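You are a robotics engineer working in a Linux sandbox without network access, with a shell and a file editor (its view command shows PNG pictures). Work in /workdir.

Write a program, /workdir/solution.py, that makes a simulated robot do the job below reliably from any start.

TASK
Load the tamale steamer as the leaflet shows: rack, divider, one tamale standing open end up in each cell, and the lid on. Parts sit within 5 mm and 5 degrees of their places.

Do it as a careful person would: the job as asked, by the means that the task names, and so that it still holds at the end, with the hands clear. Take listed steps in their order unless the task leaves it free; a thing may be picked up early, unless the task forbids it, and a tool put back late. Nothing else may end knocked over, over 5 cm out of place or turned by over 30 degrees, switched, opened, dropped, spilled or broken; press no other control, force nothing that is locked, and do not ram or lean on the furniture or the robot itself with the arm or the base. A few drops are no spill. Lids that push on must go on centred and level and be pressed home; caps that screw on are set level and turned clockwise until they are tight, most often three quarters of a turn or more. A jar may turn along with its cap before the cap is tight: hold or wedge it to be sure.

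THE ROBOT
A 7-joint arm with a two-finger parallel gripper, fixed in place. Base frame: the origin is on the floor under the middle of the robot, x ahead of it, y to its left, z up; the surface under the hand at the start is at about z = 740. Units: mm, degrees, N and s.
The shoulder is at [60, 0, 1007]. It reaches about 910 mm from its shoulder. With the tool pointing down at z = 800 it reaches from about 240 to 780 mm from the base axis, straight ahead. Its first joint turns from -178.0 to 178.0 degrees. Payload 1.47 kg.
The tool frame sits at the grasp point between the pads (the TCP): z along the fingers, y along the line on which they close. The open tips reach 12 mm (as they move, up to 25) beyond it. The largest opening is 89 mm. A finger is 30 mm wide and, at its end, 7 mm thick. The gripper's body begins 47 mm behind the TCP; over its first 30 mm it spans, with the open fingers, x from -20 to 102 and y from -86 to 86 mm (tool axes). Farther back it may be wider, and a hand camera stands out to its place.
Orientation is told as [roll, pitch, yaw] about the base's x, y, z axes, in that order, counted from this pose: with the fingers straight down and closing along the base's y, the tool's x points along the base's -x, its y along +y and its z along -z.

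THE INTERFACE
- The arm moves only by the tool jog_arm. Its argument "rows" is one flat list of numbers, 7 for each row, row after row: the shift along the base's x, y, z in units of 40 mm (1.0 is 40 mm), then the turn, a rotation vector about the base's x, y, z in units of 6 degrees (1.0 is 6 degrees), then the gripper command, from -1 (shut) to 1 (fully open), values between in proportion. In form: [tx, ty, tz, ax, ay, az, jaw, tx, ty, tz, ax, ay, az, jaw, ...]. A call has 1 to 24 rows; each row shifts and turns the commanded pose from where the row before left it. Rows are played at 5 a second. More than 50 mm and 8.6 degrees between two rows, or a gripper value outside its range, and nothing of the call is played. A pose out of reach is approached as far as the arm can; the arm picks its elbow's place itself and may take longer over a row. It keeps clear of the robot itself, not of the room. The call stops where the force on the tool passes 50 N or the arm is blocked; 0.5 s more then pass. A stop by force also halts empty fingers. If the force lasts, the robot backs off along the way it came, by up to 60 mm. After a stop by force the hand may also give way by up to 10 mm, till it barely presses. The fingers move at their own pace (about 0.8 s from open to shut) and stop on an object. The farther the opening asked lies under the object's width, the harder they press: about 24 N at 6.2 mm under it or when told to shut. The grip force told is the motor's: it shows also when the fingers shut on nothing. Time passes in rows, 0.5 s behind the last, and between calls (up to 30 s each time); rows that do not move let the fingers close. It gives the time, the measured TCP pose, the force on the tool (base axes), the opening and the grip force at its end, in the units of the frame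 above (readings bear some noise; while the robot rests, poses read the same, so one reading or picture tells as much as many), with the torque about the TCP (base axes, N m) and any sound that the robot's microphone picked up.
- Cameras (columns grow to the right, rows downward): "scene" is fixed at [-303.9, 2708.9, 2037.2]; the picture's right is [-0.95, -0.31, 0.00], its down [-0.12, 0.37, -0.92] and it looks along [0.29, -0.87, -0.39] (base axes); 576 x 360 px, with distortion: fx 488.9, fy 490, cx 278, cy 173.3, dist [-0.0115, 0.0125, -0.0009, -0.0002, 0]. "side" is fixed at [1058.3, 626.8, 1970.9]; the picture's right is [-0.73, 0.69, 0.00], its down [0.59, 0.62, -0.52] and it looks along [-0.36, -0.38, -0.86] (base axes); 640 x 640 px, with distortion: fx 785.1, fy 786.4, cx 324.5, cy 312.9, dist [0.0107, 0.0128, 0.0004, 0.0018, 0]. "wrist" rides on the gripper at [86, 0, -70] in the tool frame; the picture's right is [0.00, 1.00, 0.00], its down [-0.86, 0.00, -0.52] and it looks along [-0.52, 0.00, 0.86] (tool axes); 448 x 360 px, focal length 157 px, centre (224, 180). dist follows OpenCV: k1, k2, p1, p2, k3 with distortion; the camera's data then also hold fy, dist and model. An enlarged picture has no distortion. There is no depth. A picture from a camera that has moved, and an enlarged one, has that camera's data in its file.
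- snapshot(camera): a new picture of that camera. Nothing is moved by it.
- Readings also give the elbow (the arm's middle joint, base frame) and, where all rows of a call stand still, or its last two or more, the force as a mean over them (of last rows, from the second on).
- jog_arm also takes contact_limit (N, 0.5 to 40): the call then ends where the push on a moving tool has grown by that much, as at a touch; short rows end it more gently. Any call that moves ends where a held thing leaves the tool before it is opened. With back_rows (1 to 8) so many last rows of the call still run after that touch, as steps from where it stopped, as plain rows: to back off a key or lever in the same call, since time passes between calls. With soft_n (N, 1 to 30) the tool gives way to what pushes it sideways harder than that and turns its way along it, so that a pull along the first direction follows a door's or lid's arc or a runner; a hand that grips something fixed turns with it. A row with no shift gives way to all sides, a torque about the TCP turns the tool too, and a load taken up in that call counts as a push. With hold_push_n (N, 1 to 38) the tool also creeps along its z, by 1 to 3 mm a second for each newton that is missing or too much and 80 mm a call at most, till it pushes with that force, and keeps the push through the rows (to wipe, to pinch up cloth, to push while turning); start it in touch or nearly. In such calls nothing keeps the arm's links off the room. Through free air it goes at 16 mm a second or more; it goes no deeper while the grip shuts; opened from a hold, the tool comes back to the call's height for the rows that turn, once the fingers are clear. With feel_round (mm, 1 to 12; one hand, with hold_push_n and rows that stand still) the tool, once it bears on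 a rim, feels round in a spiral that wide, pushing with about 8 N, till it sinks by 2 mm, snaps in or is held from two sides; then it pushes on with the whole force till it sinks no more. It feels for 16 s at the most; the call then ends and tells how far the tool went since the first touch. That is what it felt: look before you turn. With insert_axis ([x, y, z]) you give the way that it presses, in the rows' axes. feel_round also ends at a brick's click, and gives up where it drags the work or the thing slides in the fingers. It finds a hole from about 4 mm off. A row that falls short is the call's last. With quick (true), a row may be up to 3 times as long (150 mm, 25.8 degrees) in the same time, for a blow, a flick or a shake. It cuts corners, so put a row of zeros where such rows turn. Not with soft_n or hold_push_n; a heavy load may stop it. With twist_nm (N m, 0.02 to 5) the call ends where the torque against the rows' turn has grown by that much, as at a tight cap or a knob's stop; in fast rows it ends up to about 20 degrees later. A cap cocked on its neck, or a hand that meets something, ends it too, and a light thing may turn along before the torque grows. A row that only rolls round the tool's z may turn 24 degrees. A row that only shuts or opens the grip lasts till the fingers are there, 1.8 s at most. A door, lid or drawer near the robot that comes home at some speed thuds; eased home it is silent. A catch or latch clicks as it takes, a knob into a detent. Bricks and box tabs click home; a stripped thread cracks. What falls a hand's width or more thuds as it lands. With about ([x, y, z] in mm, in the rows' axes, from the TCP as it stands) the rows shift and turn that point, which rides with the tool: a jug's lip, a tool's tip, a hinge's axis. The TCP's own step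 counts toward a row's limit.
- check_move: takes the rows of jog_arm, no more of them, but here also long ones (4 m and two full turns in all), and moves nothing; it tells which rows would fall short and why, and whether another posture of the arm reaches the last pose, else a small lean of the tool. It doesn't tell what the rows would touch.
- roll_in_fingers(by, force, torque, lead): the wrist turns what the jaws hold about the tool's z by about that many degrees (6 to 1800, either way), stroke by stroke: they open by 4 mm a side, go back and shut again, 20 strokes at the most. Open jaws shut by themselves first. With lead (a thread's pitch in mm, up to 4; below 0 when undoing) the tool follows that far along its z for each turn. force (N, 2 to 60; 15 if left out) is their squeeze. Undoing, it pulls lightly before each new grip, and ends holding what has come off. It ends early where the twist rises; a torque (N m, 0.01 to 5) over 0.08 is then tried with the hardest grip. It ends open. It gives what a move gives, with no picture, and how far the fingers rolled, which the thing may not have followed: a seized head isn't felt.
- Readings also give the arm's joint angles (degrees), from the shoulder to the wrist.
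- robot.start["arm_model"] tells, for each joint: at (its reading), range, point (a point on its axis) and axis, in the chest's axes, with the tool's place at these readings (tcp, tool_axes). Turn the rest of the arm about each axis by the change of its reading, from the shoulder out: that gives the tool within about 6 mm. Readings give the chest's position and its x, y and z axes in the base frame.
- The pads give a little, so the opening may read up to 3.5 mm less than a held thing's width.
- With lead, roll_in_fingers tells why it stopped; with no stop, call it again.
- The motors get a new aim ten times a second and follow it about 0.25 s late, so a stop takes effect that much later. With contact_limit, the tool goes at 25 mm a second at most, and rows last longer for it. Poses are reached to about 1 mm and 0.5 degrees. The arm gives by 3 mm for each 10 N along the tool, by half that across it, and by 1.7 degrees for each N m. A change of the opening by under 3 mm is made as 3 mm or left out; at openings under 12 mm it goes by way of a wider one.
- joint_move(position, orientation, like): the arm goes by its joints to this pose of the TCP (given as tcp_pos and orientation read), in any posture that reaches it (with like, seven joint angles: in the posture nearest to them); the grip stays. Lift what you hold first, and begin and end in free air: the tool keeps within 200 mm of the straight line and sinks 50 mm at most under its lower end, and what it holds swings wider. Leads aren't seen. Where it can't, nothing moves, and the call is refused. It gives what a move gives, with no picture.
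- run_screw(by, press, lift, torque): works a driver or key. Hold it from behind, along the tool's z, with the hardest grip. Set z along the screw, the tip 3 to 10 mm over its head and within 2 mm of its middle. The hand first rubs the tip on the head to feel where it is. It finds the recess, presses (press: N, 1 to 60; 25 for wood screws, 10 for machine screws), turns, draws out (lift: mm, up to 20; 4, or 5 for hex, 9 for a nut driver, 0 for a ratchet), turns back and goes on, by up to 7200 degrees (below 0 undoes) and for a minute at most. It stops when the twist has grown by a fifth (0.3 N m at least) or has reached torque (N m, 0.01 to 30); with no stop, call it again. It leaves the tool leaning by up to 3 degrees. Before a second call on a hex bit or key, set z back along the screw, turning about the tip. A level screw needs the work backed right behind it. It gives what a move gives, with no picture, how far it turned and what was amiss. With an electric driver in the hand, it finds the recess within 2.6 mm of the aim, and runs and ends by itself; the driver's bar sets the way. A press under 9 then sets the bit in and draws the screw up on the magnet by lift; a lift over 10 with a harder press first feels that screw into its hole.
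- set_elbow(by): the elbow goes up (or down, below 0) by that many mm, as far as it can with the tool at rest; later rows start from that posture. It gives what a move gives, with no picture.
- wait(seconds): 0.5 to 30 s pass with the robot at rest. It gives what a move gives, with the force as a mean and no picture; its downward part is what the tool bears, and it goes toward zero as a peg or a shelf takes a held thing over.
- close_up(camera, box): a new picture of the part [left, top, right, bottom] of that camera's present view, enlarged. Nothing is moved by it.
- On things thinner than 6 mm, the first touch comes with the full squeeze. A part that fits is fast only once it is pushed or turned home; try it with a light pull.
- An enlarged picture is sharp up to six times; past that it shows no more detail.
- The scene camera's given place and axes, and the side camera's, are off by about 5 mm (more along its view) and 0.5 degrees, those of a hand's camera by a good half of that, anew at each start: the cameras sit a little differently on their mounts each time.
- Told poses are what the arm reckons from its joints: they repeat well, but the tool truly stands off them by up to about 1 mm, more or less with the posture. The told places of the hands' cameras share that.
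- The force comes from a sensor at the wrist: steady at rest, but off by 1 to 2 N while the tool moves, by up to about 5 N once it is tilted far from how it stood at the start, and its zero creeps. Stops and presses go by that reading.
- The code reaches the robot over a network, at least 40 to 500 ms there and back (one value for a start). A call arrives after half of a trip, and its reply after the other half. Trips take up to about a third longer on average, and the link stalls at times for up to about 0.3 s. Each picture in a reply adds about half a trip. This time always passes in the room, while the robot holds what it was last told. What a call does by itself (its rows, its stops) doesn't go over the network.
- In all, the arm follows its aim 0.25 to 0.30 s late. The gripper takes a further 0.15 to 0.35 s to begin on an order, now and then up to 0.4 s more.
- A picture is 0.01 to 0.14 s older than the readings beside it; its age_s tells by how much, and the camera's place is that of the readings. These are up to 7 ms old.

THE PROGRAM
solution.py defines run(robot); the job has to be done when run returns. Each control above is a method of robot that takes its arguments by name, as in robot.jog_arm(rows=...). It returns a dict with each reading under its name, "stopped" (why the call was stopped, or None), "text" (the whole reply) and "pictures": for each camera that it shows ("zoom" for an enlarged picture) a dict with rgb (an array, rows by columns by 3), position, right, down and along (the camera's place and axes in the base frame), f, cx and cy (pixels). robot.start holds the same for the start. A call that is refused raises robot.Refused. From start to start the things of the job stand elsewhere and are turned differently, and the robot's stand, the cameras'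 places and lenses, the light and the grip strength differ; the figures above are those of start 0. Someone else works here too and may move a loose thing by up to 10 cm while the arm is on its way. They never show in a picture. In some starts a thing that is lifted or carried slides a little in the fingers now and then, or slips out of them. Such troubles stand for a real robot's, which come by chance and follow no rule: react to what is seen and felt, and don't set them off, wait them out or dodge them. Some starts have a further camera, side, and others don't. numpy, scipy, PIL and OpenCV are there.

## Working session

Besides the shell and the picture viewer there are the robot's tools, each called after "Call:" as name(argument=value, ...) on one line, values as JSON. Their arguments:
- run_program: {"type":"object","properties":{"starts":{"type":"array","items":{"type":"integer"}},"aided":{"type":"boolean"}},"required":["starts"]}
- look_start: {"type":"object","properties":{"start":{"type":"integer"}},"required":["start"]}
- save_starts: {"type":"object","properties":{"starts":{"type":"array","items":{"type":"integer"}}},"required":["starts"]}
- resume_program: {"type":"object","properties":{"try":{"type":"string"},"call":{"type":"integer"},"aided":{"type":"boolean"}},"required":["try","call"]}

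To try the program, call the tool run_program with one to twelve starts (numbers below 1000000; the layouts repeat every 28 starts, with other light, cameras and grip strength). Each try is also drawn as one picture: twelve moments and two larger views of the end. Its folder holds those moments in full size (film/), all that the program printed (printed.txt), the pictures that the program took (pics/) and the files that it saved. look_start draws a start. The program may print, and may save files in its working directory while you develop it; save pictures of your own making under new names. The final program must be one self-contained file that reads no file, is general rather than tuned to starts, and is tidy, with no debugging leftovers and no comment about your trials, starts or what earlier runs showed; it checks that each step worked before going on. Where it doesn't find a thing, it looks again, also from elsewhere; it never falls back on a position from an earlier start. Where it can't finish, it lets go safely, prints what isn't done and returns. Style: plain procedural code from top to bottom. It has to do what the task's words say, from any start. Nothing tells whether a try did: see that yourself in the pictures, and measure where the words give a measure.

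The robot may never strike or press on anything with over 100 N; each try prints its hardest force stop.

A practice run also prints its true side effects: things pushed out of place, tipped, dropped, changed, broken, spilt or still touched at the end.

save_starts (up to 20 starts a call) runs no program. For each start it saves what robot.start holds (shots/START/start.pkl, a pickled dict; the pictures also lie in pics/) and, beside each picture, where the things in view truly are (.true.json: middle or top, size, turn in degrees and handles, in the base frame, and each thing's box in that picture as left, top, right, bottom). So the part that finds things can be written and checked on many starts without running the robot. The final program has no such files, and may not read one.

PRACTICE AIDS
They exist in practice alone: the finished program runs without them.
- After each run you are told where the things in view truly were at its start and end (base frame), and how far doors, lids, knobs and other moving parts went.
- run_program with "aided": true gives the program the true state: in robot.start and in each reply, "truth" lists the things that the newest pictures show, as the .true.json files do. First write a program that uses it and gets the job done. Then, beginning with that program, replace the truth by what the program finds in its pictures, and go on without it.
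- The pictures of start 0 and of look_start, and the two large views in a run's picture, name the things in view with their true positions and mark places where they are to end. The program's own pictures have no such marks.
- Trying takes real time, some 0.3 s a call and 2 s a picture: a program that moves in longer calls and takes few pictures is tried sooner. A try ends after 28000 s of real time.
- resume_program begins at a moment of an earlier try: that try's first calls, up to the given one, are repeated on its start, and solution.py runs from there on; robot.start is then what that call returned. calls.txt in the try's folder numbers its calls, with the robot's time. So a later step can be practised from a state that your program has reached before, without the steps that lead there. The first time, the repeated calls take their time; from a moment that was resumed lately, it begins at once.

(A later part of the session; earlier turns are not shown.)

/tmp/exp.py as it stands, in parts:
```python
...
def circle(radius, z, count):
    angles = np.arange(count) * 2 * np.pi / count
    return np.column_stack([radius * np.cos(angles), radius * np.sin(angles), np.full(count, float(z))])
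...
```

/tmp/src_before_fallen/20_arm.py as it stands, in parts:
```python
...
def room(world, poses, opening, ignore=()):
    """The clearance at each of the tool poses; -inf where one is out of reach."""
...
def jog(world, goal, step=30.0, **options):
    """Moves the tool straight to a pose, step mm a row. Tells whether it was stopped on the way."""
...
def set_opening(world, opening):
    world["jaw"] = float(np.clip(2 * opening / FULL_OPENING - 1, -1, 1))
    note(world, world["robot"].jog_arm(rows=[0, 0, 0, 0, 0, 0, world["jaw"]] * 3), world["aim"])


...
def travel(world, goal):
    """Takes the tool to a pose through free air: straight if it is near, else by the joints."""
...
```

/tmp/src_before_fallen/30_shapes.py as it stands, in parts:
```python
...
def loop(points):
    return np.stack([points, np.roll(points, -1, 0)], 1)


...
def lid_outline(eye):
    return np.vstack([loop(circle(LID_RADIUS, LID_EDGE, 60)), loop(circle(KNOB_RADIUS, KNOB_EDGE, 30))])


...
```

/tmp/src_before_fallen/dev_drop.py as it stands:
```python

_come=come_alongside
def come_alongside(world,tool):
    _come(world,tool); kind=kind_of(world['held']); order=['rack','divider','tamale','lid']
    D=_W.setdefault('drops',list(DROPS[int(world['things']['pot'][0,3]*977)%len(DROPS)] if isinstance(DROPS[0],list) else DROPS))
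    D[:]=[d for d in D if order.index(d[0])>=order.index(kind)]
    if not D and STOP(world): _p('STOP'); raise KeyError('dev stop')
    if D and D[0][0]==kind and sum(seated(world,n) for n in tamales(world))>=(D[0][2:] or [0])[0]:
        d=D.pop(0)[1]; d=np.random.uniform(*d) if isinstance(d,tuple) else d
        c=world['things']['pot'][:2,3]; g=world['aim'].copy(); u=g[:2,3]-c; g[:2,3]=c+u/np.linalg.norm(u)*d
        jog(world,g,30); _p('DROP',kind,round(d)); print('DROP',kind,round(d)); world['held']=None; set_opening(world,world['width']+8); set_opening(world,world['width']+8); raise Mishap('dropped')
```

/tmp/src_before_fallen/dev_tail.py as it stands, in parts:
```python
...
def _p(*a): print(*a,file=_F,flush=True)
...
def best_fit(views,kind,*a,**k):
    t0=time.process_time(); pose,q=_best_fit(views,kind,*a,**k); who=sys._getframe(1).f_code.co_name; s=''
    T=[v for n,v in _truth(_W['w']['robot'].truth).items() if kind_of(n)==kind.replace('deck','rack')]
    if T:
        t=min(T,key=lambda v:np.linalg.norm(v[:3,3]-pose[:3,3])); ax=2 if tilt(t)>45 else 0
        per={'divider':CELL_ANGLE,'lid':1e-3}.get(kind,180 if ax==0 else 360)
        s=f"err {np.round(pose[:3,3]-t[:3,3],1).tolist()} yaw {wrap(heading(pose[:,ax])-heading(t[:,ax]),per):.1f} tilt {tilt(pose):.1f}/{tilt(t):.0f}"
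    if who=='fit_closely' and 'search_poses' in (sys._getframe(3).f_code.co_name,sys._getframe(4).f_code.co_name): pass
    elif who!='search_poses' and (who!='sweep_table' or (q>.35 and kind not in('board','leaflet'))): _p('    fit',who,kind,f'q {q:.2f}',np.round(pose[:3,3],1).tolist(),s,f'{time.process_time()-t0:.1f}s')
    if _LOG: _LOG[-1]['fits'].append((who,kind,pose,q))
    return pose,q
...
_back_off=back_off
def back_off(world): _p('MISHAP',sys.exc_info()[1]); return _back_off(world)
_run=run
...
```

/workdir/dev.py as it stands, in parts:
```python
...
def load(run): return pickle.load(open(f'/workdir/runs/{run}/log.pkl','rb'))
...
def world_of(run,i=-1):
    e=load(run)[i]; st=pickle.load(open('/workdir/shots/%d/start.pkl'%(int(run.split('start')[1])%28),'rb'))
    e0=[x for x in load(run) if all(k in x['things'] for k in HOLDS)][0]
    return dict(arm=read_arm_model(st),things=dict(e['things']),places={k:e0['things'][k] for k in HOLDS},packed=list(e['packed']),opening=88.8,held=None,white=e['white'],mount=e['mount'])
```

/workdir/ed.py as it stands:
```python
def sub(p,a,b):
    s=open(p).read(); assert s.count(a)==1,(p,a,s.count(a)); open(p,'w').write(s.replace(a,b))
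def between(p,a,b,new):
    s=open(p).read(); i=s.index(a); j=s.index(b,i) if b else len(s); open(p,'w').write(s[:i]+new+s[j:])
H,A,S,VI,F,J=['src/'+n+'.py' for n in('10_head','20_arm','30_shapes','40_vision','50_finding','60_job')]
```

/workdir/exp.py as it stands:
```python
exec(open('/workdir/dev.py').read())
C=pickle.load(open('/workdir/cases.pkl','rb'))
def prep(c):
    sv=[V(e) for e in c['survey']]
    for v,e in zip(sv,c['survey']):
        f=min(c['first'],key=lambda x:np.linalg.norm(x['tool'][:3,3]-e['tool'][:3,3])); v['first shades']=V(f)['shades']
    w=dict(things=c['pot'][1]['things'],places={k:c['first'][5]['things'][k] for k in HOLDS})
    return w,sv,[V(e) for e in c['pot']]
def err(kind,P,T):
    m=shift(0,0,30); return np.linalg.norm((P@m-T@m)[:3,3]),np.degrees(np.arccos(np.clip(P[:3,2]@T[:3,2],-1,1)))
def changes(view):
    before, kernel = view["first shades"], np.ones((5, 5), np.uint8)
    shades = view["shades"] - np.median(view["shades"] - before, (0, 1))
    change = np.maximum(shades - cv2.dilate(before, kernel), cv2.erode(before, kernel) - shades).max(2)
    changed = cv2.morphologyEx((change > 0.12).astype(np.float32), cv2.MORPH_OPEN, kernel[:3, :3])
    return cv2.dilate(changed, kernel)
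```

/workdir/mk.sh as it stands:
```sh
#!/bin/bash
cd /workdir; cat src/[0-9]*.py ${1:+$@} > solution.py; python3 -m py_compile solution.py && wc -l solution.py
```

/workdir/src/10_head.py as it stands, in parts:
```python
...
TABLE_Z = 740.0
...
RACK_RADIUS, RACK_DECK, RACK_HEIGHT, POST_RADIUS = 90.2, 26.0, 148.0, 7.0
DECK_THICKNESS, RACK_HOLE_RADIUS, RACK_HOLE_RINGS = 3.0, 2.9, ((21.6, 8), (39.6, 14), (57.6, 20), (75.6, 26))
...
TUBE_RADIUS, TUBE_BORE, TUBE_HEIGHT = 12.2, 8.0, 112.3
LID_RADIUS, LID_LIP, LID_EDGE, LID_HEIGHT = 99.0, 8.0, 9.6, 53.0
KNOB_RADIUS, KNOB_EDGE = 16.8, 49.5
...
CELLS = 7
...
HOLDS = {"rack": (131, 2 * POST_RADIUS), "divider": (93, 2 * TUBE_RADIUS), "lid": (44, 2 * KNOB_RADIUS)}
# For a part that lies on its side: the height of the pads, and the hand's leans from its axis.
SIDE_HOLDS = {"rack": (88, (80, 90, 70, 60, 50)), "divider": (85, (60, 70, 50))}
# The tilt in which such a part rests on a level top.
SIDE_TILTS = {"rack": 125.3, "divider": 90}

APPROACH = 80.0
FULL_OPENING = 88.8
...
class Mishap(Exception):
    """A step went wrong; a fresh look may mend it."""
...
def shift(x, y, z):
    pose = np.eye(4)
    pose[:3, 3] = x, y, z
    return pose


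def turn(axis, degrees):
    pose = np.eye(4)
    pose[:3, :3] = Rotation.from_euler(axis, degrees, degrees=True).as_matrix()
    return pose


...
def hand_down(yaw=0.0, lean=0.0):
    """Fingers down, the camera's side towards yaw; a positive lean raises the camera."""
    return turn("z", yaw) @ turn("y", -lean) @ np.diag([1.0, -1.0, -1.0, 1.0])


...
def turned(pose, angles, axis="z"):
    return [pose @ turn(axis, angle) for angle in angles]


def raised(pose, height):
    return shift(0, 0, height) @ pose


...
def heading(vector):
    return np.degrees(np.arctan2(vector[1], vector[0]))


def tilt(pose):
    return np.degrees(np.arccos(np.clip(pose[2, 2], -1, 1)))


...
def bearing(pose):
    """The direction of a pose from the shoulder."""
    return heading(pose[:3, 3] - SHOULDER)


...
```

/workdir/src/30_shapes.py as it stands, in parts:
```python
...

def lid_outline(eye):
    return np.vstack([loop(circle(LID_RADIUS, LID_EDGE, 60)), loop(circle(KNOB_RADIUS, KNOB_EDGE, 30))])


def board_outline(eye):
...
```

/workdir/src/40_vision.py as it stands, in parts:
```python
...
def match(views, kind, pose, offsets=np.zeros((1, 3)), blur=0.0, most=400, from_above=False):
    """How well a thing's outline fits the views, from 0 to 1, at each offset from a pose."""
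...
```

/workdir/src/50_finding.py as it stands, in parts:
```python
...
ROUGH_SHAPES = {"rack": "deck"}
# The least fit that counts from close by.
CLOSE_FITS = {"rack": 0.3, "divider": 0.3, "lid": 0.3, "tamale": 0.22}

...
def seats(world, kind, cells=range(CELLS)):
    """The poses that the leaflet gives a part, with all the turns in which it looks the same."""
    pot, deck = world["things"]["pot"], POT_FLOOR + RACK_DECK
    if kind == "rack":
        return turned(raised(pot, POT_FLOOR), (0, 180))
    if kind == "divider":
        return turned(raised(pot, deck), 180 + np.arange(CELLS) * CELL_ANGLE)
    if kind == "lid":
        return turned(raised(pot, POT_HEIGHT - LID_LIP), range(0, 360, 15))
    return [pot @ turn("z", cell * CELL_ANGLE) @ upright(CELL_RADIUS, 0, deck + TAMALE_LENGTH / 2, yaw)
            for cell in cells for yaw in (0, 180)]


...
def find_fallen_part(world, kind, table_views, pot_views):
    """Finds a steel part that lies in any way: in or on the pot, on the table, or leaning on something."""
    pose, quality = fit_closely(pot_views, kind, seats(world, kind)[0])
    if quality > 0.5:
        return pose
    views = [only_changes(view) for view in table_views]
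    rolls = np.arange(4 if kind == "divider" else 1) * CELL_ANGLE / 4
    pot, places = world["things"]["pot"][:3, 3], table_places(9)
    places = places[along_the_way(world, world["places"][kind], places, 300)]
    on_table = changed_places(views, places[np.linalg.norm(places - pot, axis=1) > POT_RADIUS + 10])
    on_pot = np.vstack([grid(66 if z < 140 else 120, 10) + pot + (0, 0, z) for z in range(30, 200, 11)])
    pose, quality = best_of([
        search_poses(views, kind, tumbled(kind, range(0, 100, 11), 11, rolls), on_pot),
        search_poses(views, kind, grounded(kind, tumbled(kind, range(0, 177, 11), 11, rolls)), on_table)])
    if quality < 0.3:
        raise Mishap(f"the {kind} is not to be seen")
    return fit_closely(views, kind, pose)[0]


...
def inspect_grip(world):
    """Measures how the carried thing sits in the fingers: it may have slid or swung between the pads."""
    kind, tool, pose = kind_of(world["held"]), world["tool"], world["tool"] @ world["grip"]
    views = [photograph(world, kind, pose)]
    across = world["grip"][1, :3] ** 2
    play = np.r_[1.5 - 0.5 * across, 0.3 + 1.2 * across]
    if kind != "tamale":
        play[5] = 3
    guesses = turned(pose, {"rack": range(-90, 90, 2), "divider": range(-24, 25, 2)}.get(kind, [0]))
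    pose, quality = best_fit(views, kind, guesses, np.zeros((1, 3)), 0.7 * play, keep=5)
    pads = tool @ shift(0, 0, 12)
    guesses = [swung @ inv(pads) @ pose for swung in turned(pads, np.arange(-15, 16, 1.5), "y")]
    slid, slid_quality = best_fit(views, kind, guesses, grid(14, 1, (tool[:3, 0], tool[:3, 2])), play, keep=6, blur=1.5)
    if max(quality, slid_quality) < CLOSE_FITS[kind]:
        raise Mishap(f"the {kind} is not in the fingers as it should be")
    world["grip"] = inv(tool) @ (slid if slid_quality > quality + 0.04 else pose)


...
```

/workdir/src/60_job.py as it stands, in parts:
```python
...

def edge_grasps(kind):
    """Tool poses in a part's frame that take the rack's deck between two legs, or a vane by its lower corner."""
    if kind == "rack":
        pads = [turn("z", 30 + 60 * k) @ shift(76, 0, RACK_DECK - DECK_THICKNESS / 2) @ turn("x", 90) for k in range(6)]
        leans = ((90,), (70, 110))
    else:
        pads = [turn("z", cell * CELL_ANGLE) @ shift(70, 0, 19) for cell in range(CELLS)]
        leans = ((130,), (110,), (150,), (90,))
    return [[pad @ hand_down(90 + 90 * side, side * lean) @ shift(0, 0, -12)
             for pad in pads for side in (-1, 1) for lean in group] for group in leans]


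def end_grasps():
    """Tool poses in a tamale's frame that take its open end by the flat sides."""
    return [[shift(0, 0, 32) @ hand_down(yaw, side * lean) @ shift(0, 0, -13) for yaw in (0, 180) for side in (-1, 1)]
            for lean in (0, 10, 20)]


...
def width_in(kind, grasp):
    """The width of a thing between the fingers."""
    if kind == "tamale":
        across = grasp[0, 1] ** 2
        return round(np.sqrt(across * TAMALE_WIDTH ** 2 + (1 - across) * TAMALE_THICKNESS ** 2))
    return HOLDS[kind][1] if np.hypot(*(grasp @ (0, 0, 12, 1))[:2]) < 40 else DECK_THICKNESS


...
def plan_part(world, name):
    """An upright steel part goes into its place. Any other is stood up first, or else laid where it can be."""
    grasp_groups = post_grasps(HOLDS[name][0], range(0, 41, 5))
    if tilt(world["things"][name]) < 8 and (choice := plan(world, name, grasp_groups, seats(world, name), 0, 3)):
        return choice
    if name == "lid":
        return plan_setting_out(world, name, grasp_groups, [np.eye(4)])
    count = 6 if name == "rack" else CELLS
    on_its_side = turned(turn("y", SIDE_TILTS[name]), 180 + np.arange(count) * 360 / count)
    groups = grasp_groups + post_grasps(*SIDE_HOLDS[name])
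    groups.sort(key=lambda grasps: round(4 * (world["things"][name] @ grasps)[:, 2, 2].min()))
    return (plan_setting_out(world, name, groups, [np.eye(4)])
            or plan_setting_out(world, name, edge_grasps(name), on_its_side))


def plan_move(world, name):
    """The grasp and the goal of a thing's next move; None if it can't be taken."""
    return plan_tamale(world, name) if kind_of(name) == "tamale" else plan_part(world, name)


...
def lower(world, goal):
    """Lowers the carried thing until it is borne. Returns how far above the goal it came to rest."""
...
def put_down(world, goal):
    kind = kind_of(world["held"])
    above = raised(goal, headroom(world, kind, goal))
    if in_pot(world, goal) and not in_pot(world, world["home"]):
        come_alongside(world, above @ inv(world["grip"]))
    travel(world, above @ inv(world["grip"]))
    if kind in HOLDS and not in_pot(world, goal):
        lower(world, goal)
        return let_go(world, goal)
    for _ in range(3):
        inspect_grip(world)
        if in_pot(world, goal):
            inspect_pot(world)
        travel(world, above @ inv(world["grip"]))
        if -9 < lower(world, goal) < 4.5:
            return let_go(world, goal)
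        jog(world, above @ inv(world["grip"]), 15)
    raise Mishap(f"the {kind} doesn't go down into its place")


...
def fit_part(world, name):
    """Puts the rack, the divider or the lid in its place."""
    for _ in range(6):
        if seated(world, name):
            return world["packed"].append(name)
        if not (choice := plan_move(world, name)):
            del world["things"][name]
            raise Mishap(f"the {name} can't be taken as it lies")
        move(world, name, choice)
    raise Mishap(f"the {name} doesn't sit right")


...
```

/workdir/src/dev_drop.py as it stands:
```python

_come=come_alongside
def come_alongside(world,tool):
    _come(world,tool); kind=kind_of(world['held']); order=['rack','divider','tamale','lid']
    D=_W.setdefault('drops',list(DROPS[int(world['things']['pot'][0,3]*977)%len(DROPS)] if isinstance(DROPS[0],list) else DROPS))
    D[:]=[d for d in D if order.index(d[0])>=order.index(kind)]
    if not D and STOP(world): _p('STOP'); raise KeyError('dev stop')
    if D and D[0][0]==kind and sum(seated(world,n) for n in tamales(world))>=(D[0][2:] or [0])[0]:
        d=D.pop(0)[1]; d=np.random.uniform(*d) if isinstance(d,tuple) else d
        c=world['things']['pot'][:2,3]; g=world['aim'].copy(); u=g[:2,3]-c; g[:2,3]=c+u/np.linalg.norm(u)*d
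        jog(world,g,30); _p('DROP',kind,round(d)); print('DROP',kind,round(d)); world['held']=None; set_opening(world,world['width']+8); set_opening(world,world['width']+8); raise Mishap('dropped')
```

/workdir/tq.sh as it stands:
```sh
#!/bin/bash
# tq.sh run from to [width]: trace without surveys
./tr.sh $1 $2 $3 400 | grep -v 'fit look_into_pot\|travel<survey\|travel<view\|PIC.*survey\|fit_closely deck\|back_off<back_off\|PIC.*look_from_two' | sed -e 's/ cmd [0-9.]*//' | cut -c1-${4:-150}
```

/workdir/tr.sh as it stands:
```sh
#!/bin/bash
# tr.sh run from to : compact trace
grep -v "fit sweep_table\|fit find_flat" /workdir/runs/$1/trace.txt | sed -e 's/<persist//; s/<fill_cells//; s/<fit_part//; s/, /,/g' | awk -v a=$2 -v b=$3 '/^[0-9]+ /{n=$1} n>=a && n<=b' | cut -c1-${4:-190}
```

```bash
cd /workdir && export OMP_NUM_THREADS=1 OPENBLAS_NUM_THREADS=1; cat > /tmp/e.py <<'EOF'
exec(open('/workdir/ed.py').read())
sub(H,"LID_RADIUS, LID_LIP, LID_EDGE, LID_HEIGHT = 99.0, 8.0, 9.6, 53.0","LID_RADIUS, LID_EDGE, LID_HEIGHT, LIP_RADIUS, LIP_DEPTH = 99.0, 9.6, 53.0, 88.0, 8.0")
sub(F,"POT_HEIGHT - LID_LIP","POT_HEIGHT - LIP_DEPTH")
between(H,"# For a part that lies on its side","APPROACH =",'''# For a part that lies on its side: the height of the pads, and the hand's leans from its axis.
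SIDE_HOLDS = {"rack": (88, (80, 90, 70, 60, 50)), "divider": (85, (60, 70, 50)), "lid": (44, ())}
# For a part that is taken by its edge: how many such holds it has, their width, and the tilt that it is set down in.
EDGE_HOLDS = {"rack": (6, DECK_THICKNESS, 125.3), "divider": (CELLS, DECK_THICKNESS, 90), "lid": (12, 12.0, 40)}

''')
sub(S,'''def lid_outline(eye):
''','''def lid_outline(eye):
    if eye[2] < 0:
        return np.vstack([loop(circle(LID_RADIUS, LIP_DEPTH, 60)), loop(circle(LIP_RADIUS, 0, 30))])
''')
sub(F,'''# The least fit that counts from close by.
CLOSE_FITS = {"rack": 0.3, "divider": 0.3, "lid": 0.3, "tamale": 0.22}''','''# The least fit that counts from close by.
CLOSE_FITS = {"rack": 0.4, "divider": 0.35, "lid": 0.55, "tamale": 0.22}''')
sub(F,"    if quality > 0.5:\n        return pose\n    views = [only","    if quality > CLOSE_FITS[kind] + 0.12:\n        return pose\n    views = [only")
sub(F,"if max(quality, slid_quality) < CLOSE_FITS[kind]:","if max(quality, slid_quality) < 0.25:")
between(J,"def edge_grasps(kind):","def end_grasps(",'''def edge_grasps(kind):
    """Tool poses in a part's frame that take the rack's deck between two legs, a vane's corner or the lid's edge."""
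    pad = {"rack": turn("z", 30) @ shift(76, 0, RACK_DECK - DECK_THICKNESS / 2) @ turn("x", 90),
           "divider": shift(70, 0, 19), "lid": shift(85, 0, 6) @ turn("y", 12) @ turn("x", 90)}[kind]
    pads = [turn("z", angle) @ pad for angle in np.linspace(0, 360, EDGE_HOLDS[kind][0], endpoint=False)]
    leans = ((130,), (110,), (150,), (90,)) if kind == "divider" else ((90,), (70, 110))
    return [[pad @ hand_down(90 + 90 * side, side * lean) @ shift(0, 0, -12)
             for pad in pads for side in (-1, 1) for lean in group] for group in leans]


''')
sub(J,"< 40 else DECK_THICKNESS","< 40 else EDGE_HOLDS[kind][1]")
between(J,'''    if name == "lid":
        return plan_setting_out''',"    groups = grasp_groups + post",'''    count, _, side_tilt = EDGE_HOLDS[name]
    on_its_side = turned(turn("y", side_tilt), 180 + np.arange(count) * 360 / count)
''')
sub(J,'''        if -9 < lower(world, goal) < 4.5:''','''        if -9 < lower(world, goal) < (LIP_DEPTH if kind == "lid" else 4.5):''')
EOF
python3 /tmp/e.py; cat > /tmp/t.py <<'EOF'
exec(open('/workdir/exp.py').read())
L=load('025_start57'); S=[i for i,e in enumerate(L) if e['tag'].startswith('survey')]
i=S[-3]; c=dict(survey=L[i:i+3],pot=L[i+3:i+5],first=[L[j] for j in S[:6]]); w,sv,pv=prep(c)
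P=find_fallen_part(w,'lid',sv,pv); print(P[:3,3],tilt(P),match(sv,'lid',P),P[2,0])
w=world_of('025_start57',i+4)
for a in range(0,360,45):
    T=shift(*P[:3,3])@turn('z',a)@shift(*-P[:3,3])@P; w['things']['lid']=T; t0=time.time(); r=plan_move(w,'lid')
    print(round(heading(T[:,0])),r and (round(180-tilt(T@r[0])),r[1][:3,3].round(),round(tilt(r[1])),round(180-tilt(r[1]@r[0]))),round(time.time()-t0,1))
EOF
python3 /tmp/t.py
```

```text
[ 676.95 -232.37  794.04] 152.31140233602196 [0.71] 0.4636651565144665
-48 None 0.8
-3 None 0.8
42 None 0.8
87 None 0.7
132 (60, array([ 518., -329.,  802.]), 40, 64) 3.0
177 (56, array([ 522., -269.,  802.]), 40, 81) 4.1
-138 (50, array([ 522., -269.,  802.]), 40, 81) 4.9
-93 (54, array([ 522., -269.,  802.]), 40, 81) 2.9
```

```bash
cd /workdir && cat > /tmp/d.py <<'EOF'
DROPS=[('lid',(92,112)),('lid',(20,45)),('lid',(95,125))]
STOP=lambda w:False
def fill_cells(world): _p('SKIP tamales')
EOF
./mk.sh src/dev_tail.py /tmp/d.py src/dev_drop.py
```

```text
1545 solution.py
```

Call:
run_program(starts=[57,61,64,67,68], aided=true)

```text
start 57: the program ran to its end; ended at 843 s after 398 calls; force stops 0; side effects: none; picture: runs/026_start57/film.png
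truly, at the start (base frame, mm): steamer pot middle [580.0, 2.0, 819.0], turned -3.0 degrees; steamer rack middle [527.0, -213.0, 814.0], turned -91.0 degrees; steamer divider middle [758.0, -236.0, 796.0], turned -84.0 degrees; husk tamale middle [520.0, 416.0, 768.0], turned -94.0 degrees; husk tamale middle [514.0, 338.0, 768.0], turned -94.0 degrees; husk tamale middle [508.0, 260.0, 768.0], turned -94.0 degrees; husk tamale middle [502.0, 183.0, 768.0], turned -94.0 degrees; husk tamale middle [664.0, 366.0, 768.0], turned -94.0 degrees; husk tamale middle [659.0, 288.0, 768.0], turned -94.0 degrees; husk tamale middle [653.0, 211.0, 768.0], turned -94.0 degrees; steamer lid middle [509.0, -453.0, 766.0], turned -11.0 degrees
truly, at the end (base frame, mm): steamer pot middle [580.0, 2.0, 819.0], turned -3.0 degrees; steamer rack middle [582.0, 2.0, 818.0], turned -3.0 degrees; steamer divider middle [580.0, 5.0, 826.0], turned -55.0 degrees; husk tamale middle [520.0, 416.0, 768.0], turned -94.0 degrees; husk tamale middle [514.0, 338.0, 768.0], turned -94.0 degrees; husk tamale middle [508.0, 260.0, 768.0], turned -94.0 degrees; husk tamale middle [502.0, 183.0, 768.0], turned -94.0 degrees; steamer lid middle [592.0, -279.0, 766.0], turned -25.0 degrees
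Mishap: the rack is not where it should be.
DROP lid 104
Mishap: dropped.
Mishap: the lid can't be taken as it lies.
Mishap: the lid can't be taken as it lies.
Mishap: the lid can't be taken as it lies.
Mishap: the lid can't be taken as it lies.
Mishap: the lid can't be taken as it lies.
Mishap: the lid can't be taken as it lies.
Mishap: the lid can't be taken as it lies.
Mishap: the lid can't be taken as it lies.
Mishap: the lid can't be taken as it lies.
Mishap: the lid can't be taken as it lies.
Mishap: the lid can't be taken as it lies.
Stopped, as it went wrong too often. Not done: lid.

start 61: the program ran to its end; ended at 856 s after 434 calls; force stops 0; side effects: none; picture: runs/026_start61/film.png
truly, at the start (base frame, mm): steamer pot middle [492.0, 63.0, 819.0], turned -5.0 degrees; steamer rack middle [362.0, -199.0, 814.0], turned -88.0 degrees; steamer divider middle [673.0, -176.0, 796.0], turned -73.0 degrees; husk tamale middle [363.0, 482.0, 768.0], turned -84.0 degrees; husk tamale middle [371.0, 404.0, 768.0], turned -84.0 degrees; husk tamale middle [380.0, 327.0, 768.0], turned -84.0 degrees; husk tamale middle [388.0, 249.0, 768.0], turned -84.0 degrees; husk tamale middle [514.0, 459.0, 768.0], turned -84.0 degrees; husk tamale middle [523.0, 381.0, 768.0], turned -84.0 degrees; husk tamale middle [531.0, 304.0, 768.0], turned -84.0 degrees; steamer lid middle [607.0, -454.0, 766.0], turned 11.0 degrees; tamale board middle [450.0, 373.0, 746.0], turned -84.0 degrees
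truly, at the end (base frame, mm): steamer pot middle [492.0, 63.0, 819.0], turned -5.0 degrees; steamer rack middle [493.0, 62.0, 818.0], turned -5.0 degrees; steamer divider middle [491.0, 66.0, 826.0], turned -56.0 degrees; husk tamale middle [363.0, 482.0, 768.0], turned -84.0 degrees; husk tamale middle [371.0, 404.0, 768.0], turned -84.0 degrees; husk tamale middle [380.0, 327.0, 768.0], turned -84.0 degrees; husk tamale middle [388.0, 249.0, 768.0], turned -84.0 degrees; husk tamale middle [514.0, 459.0, 768.0], turned -84.0 degrees; husk tamale middle [523.0, 381.0, 768.0], turned -84.0 degrees; husk tamale middle [531.0, 304.0, 768.0], turned -84.0 degrees; steamer lid middle [580.0, -244.0, 766.0], turned 27.0 degrees
DROP lid 97
Mishap: dropped.
Mishap: the lid is not where it should be.
Mishap: the lid is not where it should be.
DROP lid 21
Mishap: dropped.
DROP lid 121
Mishap: dropped.
Mishap: the lid can't be taken as it lies.
Mishap: the lid can't be taken as it lies.
Mishap: the lid can't be taken as it lies.
Mishap: the lid can't be taken as it lies.
Mishap: the lid can't be taken as it lies.
Mishap: the lid can't be taken as it lies.
Mishap: the lid can't be taken as it lies.
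Stopped, as it went wrong too often. Not done: lid.

start 64: the program ran to its end; ended at 730 s after 361 calls; force stops 0; side effects: none; picture: runs/026_start64/film.png
truly, at the start (base frame, mm): steamer pot middle [585.0, 50.0, 819.0], turned 0.0 degrees; steamer rack middle [531.0, -184.0, 814.0], turned -90.0 degrees; steamer divider middle [772.0, -170.0, 796.0], turned -94.0 degrees; husk tamale middle [474.0, 463.0, 768.0], turned -77.0 degrees; husk tamale middle [492.0, 388.0, 768.0], turned -77.0 degrees; husk tamale middle [510.0, 312.0, 768.0], turned -77.0 degrees; husk tamale middle [528.0, 236.0, 768.0], turned -77.0 degrees; husk tamale middle [627.0, 460.0, 768.0], turned -77.0 degrees; husk tamale middle [645.0, 384.0, 768.0], turned -77.0 degrees; husk tamale middle [663.0, 308.0, 768.0], turned -77.0 degrees; steamer lid middle [540.0, -410.0, 766.0], turned 93.0 degrees
truly, at the end (base frame, mm): steamer pot middle [585.0, 50.0, 819.0], turned 0.0 degrees; steamer rack middle [586.0, 50.0, 818.0], turned 1.0 degrees; steamer divider middle [584.0, 53.0, 826.0], turned -51.0 degrees; husk tamale middle [474.0, 463.0, 768.0], turned -77.0 degrees; husk tamale middle [492.0, 388.0, 768.0], turned -77.0 degrees; husk tamale middle [510.0, 312.0, 768.0], turned -77.0 degrees; husk tamale middle [528.0, 236.0, 768.0], turned -77.0 degrees; husk tamale middle [627.0, 460.0, 768.0], turned -77.0 degrees; husk tamale middle [645.0, 384.0, 768.0], turned -77.0 degrees; husk tamale middle [663.0, 308.0, 768.0], turned -77.0 degrees; steamer lid middle [586.0, -205.0, 766.0], turned -134.0 degrees
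DROP lid 97
Mishap: dropped.
Mishap: the lid can't be taken as it lies.
Mishap: the lid can't be taken as it lies.
Mishap: the lid can't be taken as it lies.
Mishap: the lid can't be taken as it lies.
Mishap: the lid can't be taken as it lies.
Mishap: the lid can't be taken as it lies.
Mishap: the lid can't be taken as it lies.
Mishap: the lid can't be taken as it lies.
Mishap: the lid can't be taken as it lies.
Mishap: the lid can't be taken as it lies.
Mishap: the lid can't be taken as it lies.
Stopped, as it went wrong too often. Not done: lid.

start 67: the program ran to its end; ended at 376 s after 201 calls; force stops 0; side effects: none; picture: runs/026_start67/film.png
truly, at the start (base frame, mm): steamer pot middle [547.0, 11.0, 819.0], turned -3.0 degrees; steamer rack middle [448.0, -216.0, 814.0], turned -79.0 degrees; steamer divider middle [712.0, -218.0, 796.0], turned -99.0 degrees; husk tamale middle [438.0, 418.0, 768.0], turned -84.0 degrees; husk tamale middle [446.0, 341.0, 768.0], turned -84.0 degrees; husk tamale middle [453.0, 263.0, 768.0], turned -84.0 degrees; husk tamale middle [461.0, 186.0, 768.0], turned -84.0 degrees; husk tamale middle [589.0, 395.0, 768.0], turned -84.0 degrees; husk tamale middle [597.0, 317.0, 768.0], turned -84.0 degrees; husk tamale middle [605.0, 239.0, 768.0], turned -84.0 degrees; steamer lid middle [513.0, -472.0, 766.0], turned -114.0 degrees
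truly, at the end (base frame, mm): steamer pot middle [548.0, 11.0, 819.0], turned -4.0 degrees; husk tamale middle [438.0, 418.0, 768.0], turned -84.0 degrees; husk tamale middle [446.0, 341.0, 768.0], turned -84.0 degrees; husk tamale middle [453.0, 263.0, 768.0], turned -84.0 degrees; husk tamale middle [461.0, 186.0, 768.0], turned -84.0 degrees; husk tamale middle [589.0, 395.0, 768.0], turned -84.0 degrees; husk tamale middle [597.0, 317.0, 768.0], turned -84.0 degrees; husk tamale middle [605.0, 239.0, 768.0], turned -84.0 degrees; steamer lid middle [548.0, 11.0, 916.0], turned -15.0 degrees
DROP lid 94
Mishap: dropped.
DROP lid 38
Mishap: dropped.
The steamer is loaded.

start 68: the program ran to its end; ended at 858 s after 369 calls; force stops 0; side effects: none; picture: runs/026_start68/film.png
truly, at the start (base frame, mm): steamer pot middle [517.0, -40.0, 819.0], turned -3.0 degrees; steamer rack middle [428.0, -328.0, 814.0], turned -88.0 degrees; steamer divider middle [626.0, -325.0, 796.0], turned 180.0 degrees; husk tamale middle [492.0, 380.0, 768.0], turned -94.0 degrees; husk tamale middle [486.0, 302.0, 768.0], turned -94.0 degrees; husk tamale middle [481.0, 225.0, 768.0], turned -94.0 degrees; husk tamale middle [475.0, 147.0, 768.0], turned -94.0 degrees; husk tamale middle [636.0, 331.0, 768.0], turned -94.0 degrees; husk tamale middle [631.0, 253.0, 768.0], turned -94.0 degrees; husk tamale middle [625.0, 175.0, 768.0], turned -94.0 degrees; steamer lid middle [665.0, -551.0, 766.0], turned -17.0 degrees; tamale board middle [558.0, 258.0, 746.0], turned -94.0 degrees
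truly, at the end (base frame, mm): steamer pot middle [517.0, -40.0, 819.0], turned -3.0 degrees; steamer rack middle [518.0, -40.0, 818.0], turned -3.0 degrees; steamer divider middle [522.0, -39.0, 826.0], turned -158.0 degrees; husk tamale middle [492.0, 380.0, 768.0], turned -94.0 degrees; husk tamale middle [486.0, 302.0, 768.0], turned -94.0 degrees; husk tamale middle [481.0, 225.0, 768.0], turned -94.0 degrees; husk tamale middle [475.0, 147.0, 768.0], turned -94.0 degrees; husk tamale middle [636.0, 331.0, 768.0], turned -94.0 degrees; husk tamale middle [631.0, 253.0, 768.0], turned -94.0 degrees; husk tamale middle [625.0, 175.0, 768.0], turned -94.0 degrees; steamer lid middle [612.0, -277.0, 770.0], turned 54.0 degrees
DROP lid 99
Mishap: dropped.
Mishap: the lid can't be taken as it lies.
Mishap: the lid can't be taken as it lies.
Mishap: the lid can't be taken as it lies.
Mishap: the lid is not where it should be.
Mishap: the lid can't be taken as it lies.
Mishap: the lid can't be taken as it lies.
Mishap: the lid can't be taken as it lies.
Mishap: the lid can't be taken as it lies.
Mishap: the lid can't be taken as it lies.
Mishap: the lid can't be taken as it lies.
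Mishap: the lid can't be taken as it lies.
Stopped, as it went wrong too often. Not done: lid.
```

```bash
cd /workdir && for s in 57 61 64 68; do echo == $s; grep "search \|fit fit_closely lid\|plan lid\|DROP" runs/026_start$s/trace.txt | tail -5 | cut -c1-150; done; ./tq.sh 026_start61 0 9999 150 | grep -A48 "DROP lid 97" | grep -v "TRUE\|PIC\|travel<" | head -30; grep -B8 "MISHAP the rack is not" runs/026_start57/trace.txt | grep fit | cut -c1-150
```

```text
== 57
    fit fit_closely lid q 0.30 [587.6, 1.3, 889.8] err [-4.4, 280.3, 97.3] yaw 0.0 tilt 0.1/180 0.0s
    search lid 217 q 0.24 [589.0, -58.0, 826.0] tilt 67 truth [([592.0, -279.0, 766.0], 180)]
    search lid 349 q 0.70 [593.0, -280.0, 789.0] tilt 178 truth [([592.0, -279.0, 766.0], 180)]
    fit fit_closely lid q 0.70 [593.4, -280.4, 788.0] err [1.4, -1.4, -4.5] yaw 0.0 tilt 177.5/180 0.0s
    plan lid None 0.5s
== 61
    fit fit_closely lid q 0.29 [499.7, 61.6, 889.8] err [-80.3, 305.6, 97.3] yaw 0.0 tilt 0.0/180 0.0s
    search lid 217 q 0.30 [446.0, 72.0, 786.0] tilt 50 truth [([580.0, -244.0, 766.0], 180)]
    search lid 349 q 0.84 [583.0, -244.0, 792.0] tilt 179 truth [([580.0, -244.0, 766.0], 180)]
    fit fit_closely lid q 0.84 [583.3, -244.4, 791.6] err [3.3, -0.4, -0.9] yaw 0.0 tilt 179.6/180 0.0s
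    plan lid None 0.7s
== 64
    fit fit_closely lid q 0.28 [592.1, 50.0, 889.5] err [6.1, 255.0, 97.0] yaw 0.0 tilt 0.4/180 0.0s
    search lid 217 q 0.25 [585.0, 91.0, 793.0] tilt 54 truth [([586.0, -205.0, 766.0], 180)]
    search lid 349 q 0.72 [587.0, -206.0, 788.0] tilt 176 truth [([586.0, -205.0, 766.0], 180)]
    fit fit_closely lid q 0.72 [587.7, -205.7, 788.4] err [1.7, -0.7, -4.1] yaw -0.0 tilt 176.4/180 0.0s
    plan lid None 0.6s
== 68
    fit fit_closely lid q 0.30 [525.6, -40.7, 889.7] err [-96.2, 243.4, 96.1] yaw -0.0 tilt 0.1/153 0.0s
    search lid 217 q 0.27 [517.0, -37.0, 930.0] tilt 49 truth [([612.0, -277.0, 770.0], 153)]
    search lid 349 q 0.71 [605.0, -285.0, 790.0] tilt 152 truth [([612.0, -277.0, 770.0], 153)]
    fit fit_closely lid q 0.71 [605.4, -285.0, 790.0] err [-16.4, -0.9, -3.6] yaw -0.0 tilt 151.3/153 0.0s
    plan lid None 0.8s
DROP lid 97
110 175.0 set_opening<come_alongside<put_down [518.3,-32.2,992.0] [-0.1,5.1,-169.4] F [0.3,-0.1,0.1] w 41.7 0.2 q [-13,-6,8,121,3,60,-17] 
111 176.2 set_opening<come_alongside<put_down [518.3,-32.2,992.0] [-0.1,5.1,-169.4] F [0.2,-0.1,0.1] w 41.7 0.1 q [-13,-6,8,121,3,60,-17] 
MISHAP dropped
    fit fit_closely lid q 0.29 [499.9,60.8,889.7] err [-6.0,267.3,96.1] yaw -0.0 tilt 0.1/153 0.0s
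    fit <genexpr> lid q 0.28 [463.2,116.7,845.5] err [-42.7,323.3,51.9] yaw 0.0 tilt 92.5/153 0.1s
    fit <genexpr> lid q 0.22 [523.7,-8.3,916.1] err [17.8,198.3,122.5] yaw -0.0 tilt 46.4/153 0.0s
    fit <genexpr> lid q 0.19 [516.6,-20.5,912.2] err [10.7,186.0,118.6] yaw 0.0 tilt 44.4/153 0.0s
    fit <genexpr> lid q 0.25 [527.8,-11.5,912.8] err [21.9,195.1,119.2] yaw 0.0 tilt 50.6/153 0.0s
    fit <genexpr> lid q 0.29 [445.4,72.0,786.8] err [-60.5,278.6,-6.9] yaw 0.0 tilt 50.3/153 0.0s
    fit <genexpr> lid q 0.25 [464.7,120.1,827.7] err [-41.2,326.7,34.1] yaw -0.0 tilt 92.5/153 0.0s
    fit <genexpr> lid q 0.24 [477.4,22.4,799.3] err [-28.5,228.9,5.7] yaw 0.0 tilt 70.9/153 0.0s
    fit <genexpr> lid q 0.17 [504.9,124.0,842.4] err [-1.0,330.5,48.8] yaw -0.0 tilt 77.8/153 0.0s
    fit <genexpr> lid q 0.19 [473.0,53.3,915.1] err [-32.9,259.8,121.5] yaw 0.0 tilt 97.3/153 0.0s
    fit <genexpr> lid q 0.21 [470.9,78.4,775.6] err [-35.0,284.9,-18.0] yaw -0.0 tilt 71.7/153 0.0s
    fit <genexpr> lid q 0.18 [463.4,107.5,826.7] err [-42.5,314.0,33.1] yaw 0.0 tilt 87.0/153 0.0s
    fit <genexpr> lid q 0.15 [512.6,41.3,909.5] err [6.7,247.9,115.9] yaw 0.0 tilt 76.9/153 0.0s
    fit <genexpr> lid q 0.07 [502.5,-46.8,917.1] err [-3.4,159.8,123.4] yaw -0.0 tilt 105.5/153 0.0s
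    fit <genexpr> lid q 0.22 [467.1,102.3,766.2] err [-38.8,308.9,-27.4] yaw 0.0 tilt 58.6/153 0.0s
    fit <genexpr> lid q 0.18 [483.0,92.1,790.8] err [-22.9,298.6,-2.8] yaw 0.0 tilt 83.5/153 0.0s
    fit <genexpr> lid q 0.23 [490.8,45.4,839.5] err [-15.1,252.0,45.9] yaw -0.0 tilt 16.6/153 0.0s
    fit <genexpr> lid q 0.21 [486.1,12.9,810.2] err [-19.8,219.5,16.6] yaw -0.0 tilt 72.2/153 0.0s
    fit <genexpr> lid q 0.10 [491.4,-60.4,934.5] err [-14.5,146.1,140.9] yaw -0.0 tilt 104.5/153 0.0s
    fit <genexpr> lid q 0.22 [521.6,-17.0,911.6] err [15.7,189.6,118.0] yaw 0.0 tilt 49.8/153 0.0s
    fit <genexpr> lid q 0.18 [460.0,52.4,805.4] err [-45.9,258.9,11.8] yaw -0.0 tilt 54.9/153 0.0s
    fit <genexpr> lid q 0.20 [548.0,24.3,834.8] err [42.0,230.8,41.2] yaw -0.0 tilt 71.7/153 0.0s
    fit <genexpr> lid q 0.16 [496.9,25.9,836.2] err [-9.0,232.5,42.6] yaw -0.0 tilt 92.2/153 0.0s
    fit <genexpr> lid q 0.17 [501.2,13.3,839.1] err [-4.7,219.9,45.5] yaw -0.0 tilt 84.2/153 0.0s
    fit <genexpr> lid q 0.18 [512.8,-10.3,929.3] err [6.9,196.3,135.7] yaw -0.0 tilt 54.1/153 0.0s
    fit <genexpr> lid q 0.14 [512.4,118.6,823.2] err [6.4,325.1,29.6] yaw 0.0 tilt 87.9/153 0.0s
    fit fit_closely deck q 0.07 [525.0, -224.3, 738.8] err [72.0, -0.3, -1.2] yaw -0.2 tilt 0.4/0 0.0s
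    fit fit_closely rack q 0.03 [523.4, -222.0, 738.6] err [70.4, 2.0, -1.4] yaw 87.8 tilt 0.5/0 0.1s
```

```bash
cd /workdir && cat > /tmp/e.py <<'EOF'
exec(open('/workdir/ed.py').read())
sub(J,'''def back_off(world):''','''def tip_lid(world, pose):
    """Presses down the far side of an upturned lid, which raises its near edge to where it can be taken."""
    far = np.cross(np.cross(pose[:3, 2], turn("z", bearing(pose))[:3, 0]), pose[:3, 2])
    x, y, _ = (pose @ (0, 0, 15, 1))[:3] + 68 * far / np.linalg.norm(far)
    tools = [shift(x, y, TABLE_Z + 35) @ hand_down(bearing(pose) + side) for side in (-90, 90)]
    gaps = room(world, tools, 0)
    if gaps.max() > 5:
        set_opening(world, 0)
        travel(world, raised(tools[gaps.argmax()], 130))
        jog(world, tools[gaps.argmax()], 5, contact_limit=6)
        jog(world, raised(world["tool"], 15), 2)


def back_off(world):''')
sub(J,'''            del world["things"][name]
            raise Mishap(f"the {name} can't be taken as it lies")
''','''            pose = world["things"].pop(name)
            if name == "lid" and tilt(pose) > 135:
                tip_lid(world, pose)
            raise Mishap(f"the {name} can't be taken as it lies")
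''')
sub('src/dev_tail.py',"elif who!='search_poses' and","elif who not in('search_poses','<genexpr>') and")
EOF
python3 /tmp/e.py; cat > /tmp/d.py <<'EOF'
DROPS=[('lid',(97,115))]
STOP=lambda w:False
def fill_cells(world): _p('SKIP tamales')
EOF
./mk.sh src/dev_tail.py /tmp/d.py src/dev_drop.py
```

```text
1560 solution.py
```

Call:
run_program(starts=[57,64,68,69], aided=true)

```text
start 57: the program ran to its end; ended at 961 s after 443 calls; force stops 0; side effects: none; picture: runs/027_start57/film.png
truly, at the start (base frame, mm): steamer pot middle [580.0, 2.0, 819.0], turned -3.0 degrees; steamer rack middle [527.0, -213.0, 814.0], turned -91.0 degrees; steamer divider middle [758.0, -236.0, 796.0], turned -84.0 degrees; husk tamale middle [520.0, 416.0, 768.0], turned -94.0 degrees; husk tamale middle [514.0, 338.0, 768.0], turned -94.0 degrees; husk tamale middle [508.0, 260.0, 768.0], turned -94.0 degrees; husk tamale middle [502.0, 183.0, 768.0], turned -94.0 degrees; husk tamale middle [664.0, 366.0, 768.0], turned -94.0 degrees; husk tamale middle [659.0, 288.0, 768.0], turned -94.0 degrees; husk tamale middle [653.0, 211.0, 768.0], turned -94.0 degrees; steamer lid middle [509.0, -453.0, 766.0], turned -11.0 degrees
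truly, at the end (base frame, mm): steamer pot middle [581.0, 2.0, 819.0], turned -3.0 degrees; steamer rack middle [582.0, 3.0, 818.0], turned -5.0 degrees; husk tamale middle [520.0, 416.0, 768.0], turned -94.0 degrees; husk tamale middle [514.0, 338.0, 768.0], turned -94.0 degrees; husk tamale middle [508.0, 260.0, 768.0], turned -94.0 degrees; husk tamale middle [502.0, 183.0, 768.0], turned -94.0 degrees; husk tamale middle [664.0, 366.0, 768.0], turned -94.0 degrees; steamer lid middle [594.0, -307.0, 770.0], turned -20.0 degrees
Mishap: the rack is not where it should be.
DROP lid 112
Mishap: dropped.
Mishap: the lid can't be taken as it lies.
Mishap: the lid is not where it should be.
Mishap: the lid is not where it should be.
Mishap: the lid is not where it should be.
Mishap: the lid is not where it should be.
Mishap: the lid is not where it should be.
Mishap: the lid is not where it should be.
Mishap: the lid is not where it should be.
Mishap: the lid is not where it should be.
Mishap: the lid is not where it should be.
Mishap: the lid is not where it should be.
Stopped, as it went wrong too often. Not done: lid.

start 64: the program ran to its end; ended at 1044 s after 495 calls; force stops 0; side effects: none; picture: runs/027_start64/film.png
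truly, at the start (base frame, mm): steamer pot middle [585.0, 50.0, 819.0], turned 0.0 degrees; steamer rack middle [531.0, -184.0, 814.0], turned -90.0 degrees; steamer divider middle [772.0, -170.0, 796.0], turned -94.0 degrees; husk tamale middle [474.0, 463.0, 768.0], turned -77.0 degrees; husk tamale middle [492.0, 388.0, 768.0], turned -77.0 degrees; husk tamale middle [510.0, 312.0, 768.0], turned -77.0 degrees; husk tamale middle [528.0, 236.0, 768.0], turned -77.0 degrees; husk tamale middle [627.0, 460.0, 768.0], turned -77.0 degrees; husk tamale middle [645.0, 384.0, 768.0], turned -77.0 degrees; husk tamale middle [663.0, 308.0, 768.0], turned -77.0 degrees; steamer lid middle [540.0, -410.0, 766.0], turned 93.0 degrees
truly, at the end (base frame, mm): steamer pot middle [585.0, 50.0, 819.0], turned 0.0 degrees; steamer rack middle [587.0, 51.0, 818.0], turned 0.0 degrees; steamer divider middle [585.0, 54.0, 826.0], turned -52.0 degrees; husk tamale middle [474.0, 463.0, 768.0], turned -77.0 degrees; husk tamale middle [492.0, 388.0, 768.0], turned -77.0 degrees; husk tamale middle [510.0, 312.0, 768.0], turned -77.0 degrees; husk tamale middle [528.0, 236.0, 768.0], turned -77.0 degrees; husk tamale middle [627.0, 460.0, 768.0], turned -77.0 degrees; husk tamale middle [645.0, 384.0, 768.0], turned -77.0 degrees; husk tamale middle [663.0, 308.0, 768.0], turned -77.0 degrees; steamer lid middle [573.0, -353.0, 770.0], turned -27.0 degrees
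DROP lid 114
Mishap: dropped.
Mishap: the lid can't be taken as it lies.
Mishap: the lid is not where it should be.
Mishap: the lid is not where it should be.
Mishap: the lid is not where it should be.
Mishap: the lid is not where it should be.
Mishap: the lid is not where it should be.
Mishap: the lid is not where it should be.
Mishap: the lid is not where it should be.
Mishap: the lid can't be taken as it lies.
Mishap: the lid is not where it should be.
Mishap: the lid is not where it should be.
Stopped, as it went wrong too often. Not done: lid.

start 68: the program ran to its end; ended at 882 s after 373 calls; force stops 0; side effects: none; picture: runs/027_start68/film.png
truly, at the start (base frame, mm): steamer pot middle [517.0, -40.0, 819.0], turned -3.0 degrees; steamer rack middle [428.0, -328.0, 814.0], turned -88.0 degrees; steamer divider middle [626.0, -325.0, 796.0], turned 180.0 degrees; husk tamale middle [492.0, 380.0, 768.0], turned -94.0 degrees; husk tamale middle [486.0, 302.0, 768.0], turned -94.0 degrees; husk tamale middle [481.0, 225.0, 768.0], turned -94.0 degrees; husk tamale middle [475.0, 147.0, 768.0], turned -94.0 degrees; husk tamale middle [636.0, 331.0, 768.0], turned -94.0 degrees; husk tamale middle [631.0, 253.0, 768.0], turned -94.0 degrees; husk tamale middle [625.0, 175.0, 768.0], turned -94.0 degrees; steamer lid middle [665.0, -551.0, 766.0], turned -17.0 degrees; tamale board middle [558.0, 258.0, 746.0], turned -94.0 degrees
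truly, at the end (base frame, mm): steamer pot middle [517.0, -40.0, 819.0], turned -3.0 degrees; steamer rack middle [518.0, -41.0, 818.0], turned -3.0 degrees; steamer divider middle [521.0, -40.0, 826.0], turned -159.0 degrees; husk tamale middle [492.0, 380.0, 768.0], turned -94.0 degrees; husk tamale middle [486.0, 302.0, 768.0], turned -94.0 degrees; husk tamale middle [481.0, 225.0, 768.0], turned -94.0 degrees; husk tamale middle [475.0, 147.0, 768.0], turned -94.0 degrees; husk tamale middle [636.0, 331.0, 768.0], turned -94.0 degrees; husk tamale middle [631.0, 253.0, 768.0], turned -94.0 degrees; husk tamale middle [625.0, 175.0, 768.0], turned -94.0 degrees; steamer lid middle [610.0, -315.0, 766.0], turned 27.0 degrees
DROP lid 102
Mishap: dropped.
Mishap: a place is out of the arm's reach.
Mishap: a place is out of the arm's reach.
Mishap: a place is out of the arm's reach.
Mishap: a place is out of the arm's reach.
Mishap: a place is out of the arm's reach.
Mishap: a place is out of the arm's reach.
Mishap: a place is out of the arm's reach.
Mishap: a place is out of the arm's reach.
Mishap: a place is out of the arm's reach.
Mishap: a place is out of the arm's reach.
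Mishap: a place is out of the arm's reach.
Stopped, as it went wrong too often. Not done: lid.

start 69: the program ran to its end; ended at 410 s after 231 calls; force stops 0; side effects: none; picture: runs/027_start69/film.png
truly, at the start (base frame, mm): steamer pot middle [516.0, 47.0, 819.0], turned 1.0 degrees; steamer rack middle [435.0, -202.0, 814.0], turned -88.0 degrees; steamer divider middle [647.0, -167.0, 796.0], turned -99.0 degrees; husk tamale middle [426.0, 485.0, 768.0], turned -77.0 degrees; husk tamale middle [444.0, 409.0, 768.0], turned -77.0 degrees; husk tamale middle [461.0, 333.0, 768.0], turned -77.0 degrees; husk tamale middle [478.0, 257.0, 768.0], turned -77.0 degrees; husk tamale middle [579.0, 480.0, 768.0], turned -77.0 degrees; husk tamale middle [597.0, 404.0, 768.0], turned -77.0 degrees; husk tamale middle [614.0, 328.0, 768.0], turned -77.0 degrees; steamer lid middle [614.0, -459.0, 766.0], turned -57.0 degrees
truly, at the end (base frame, mm): steamer pot middle [516.0, 47.0, 819.0], turned 1.0 degrees; husk tamale middle [426.0, 485.0, 768.0], turned -77.0 degrees; husk tamale middle [444.0, 409.0, 768.0], turned -77.0 degrees; husk tamale middle [461.0, 333.0, 768.0], turned -77.0 degrees; husk tamale middle [478.0, 257.0, 768.0], turned -77.0 degrees; husk tamale middle [579.0, 480.0, 768.0], turned -77.0 degrees; husk tamale middle [597.0, 404.0, 768.0], turned -77.0 degrees; husk tamale middle [614.0, 328.0, 768.0], turned -77.0 degrees; steamer lid middle [516.0, 48.0, 916.0], turned -115.0 degrees
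DROP lid 101
Mishap: dropped.
Mishap: the lid is not where it should be.
Mishap: the lid is not where it should be.
The steamer is loaded.
```

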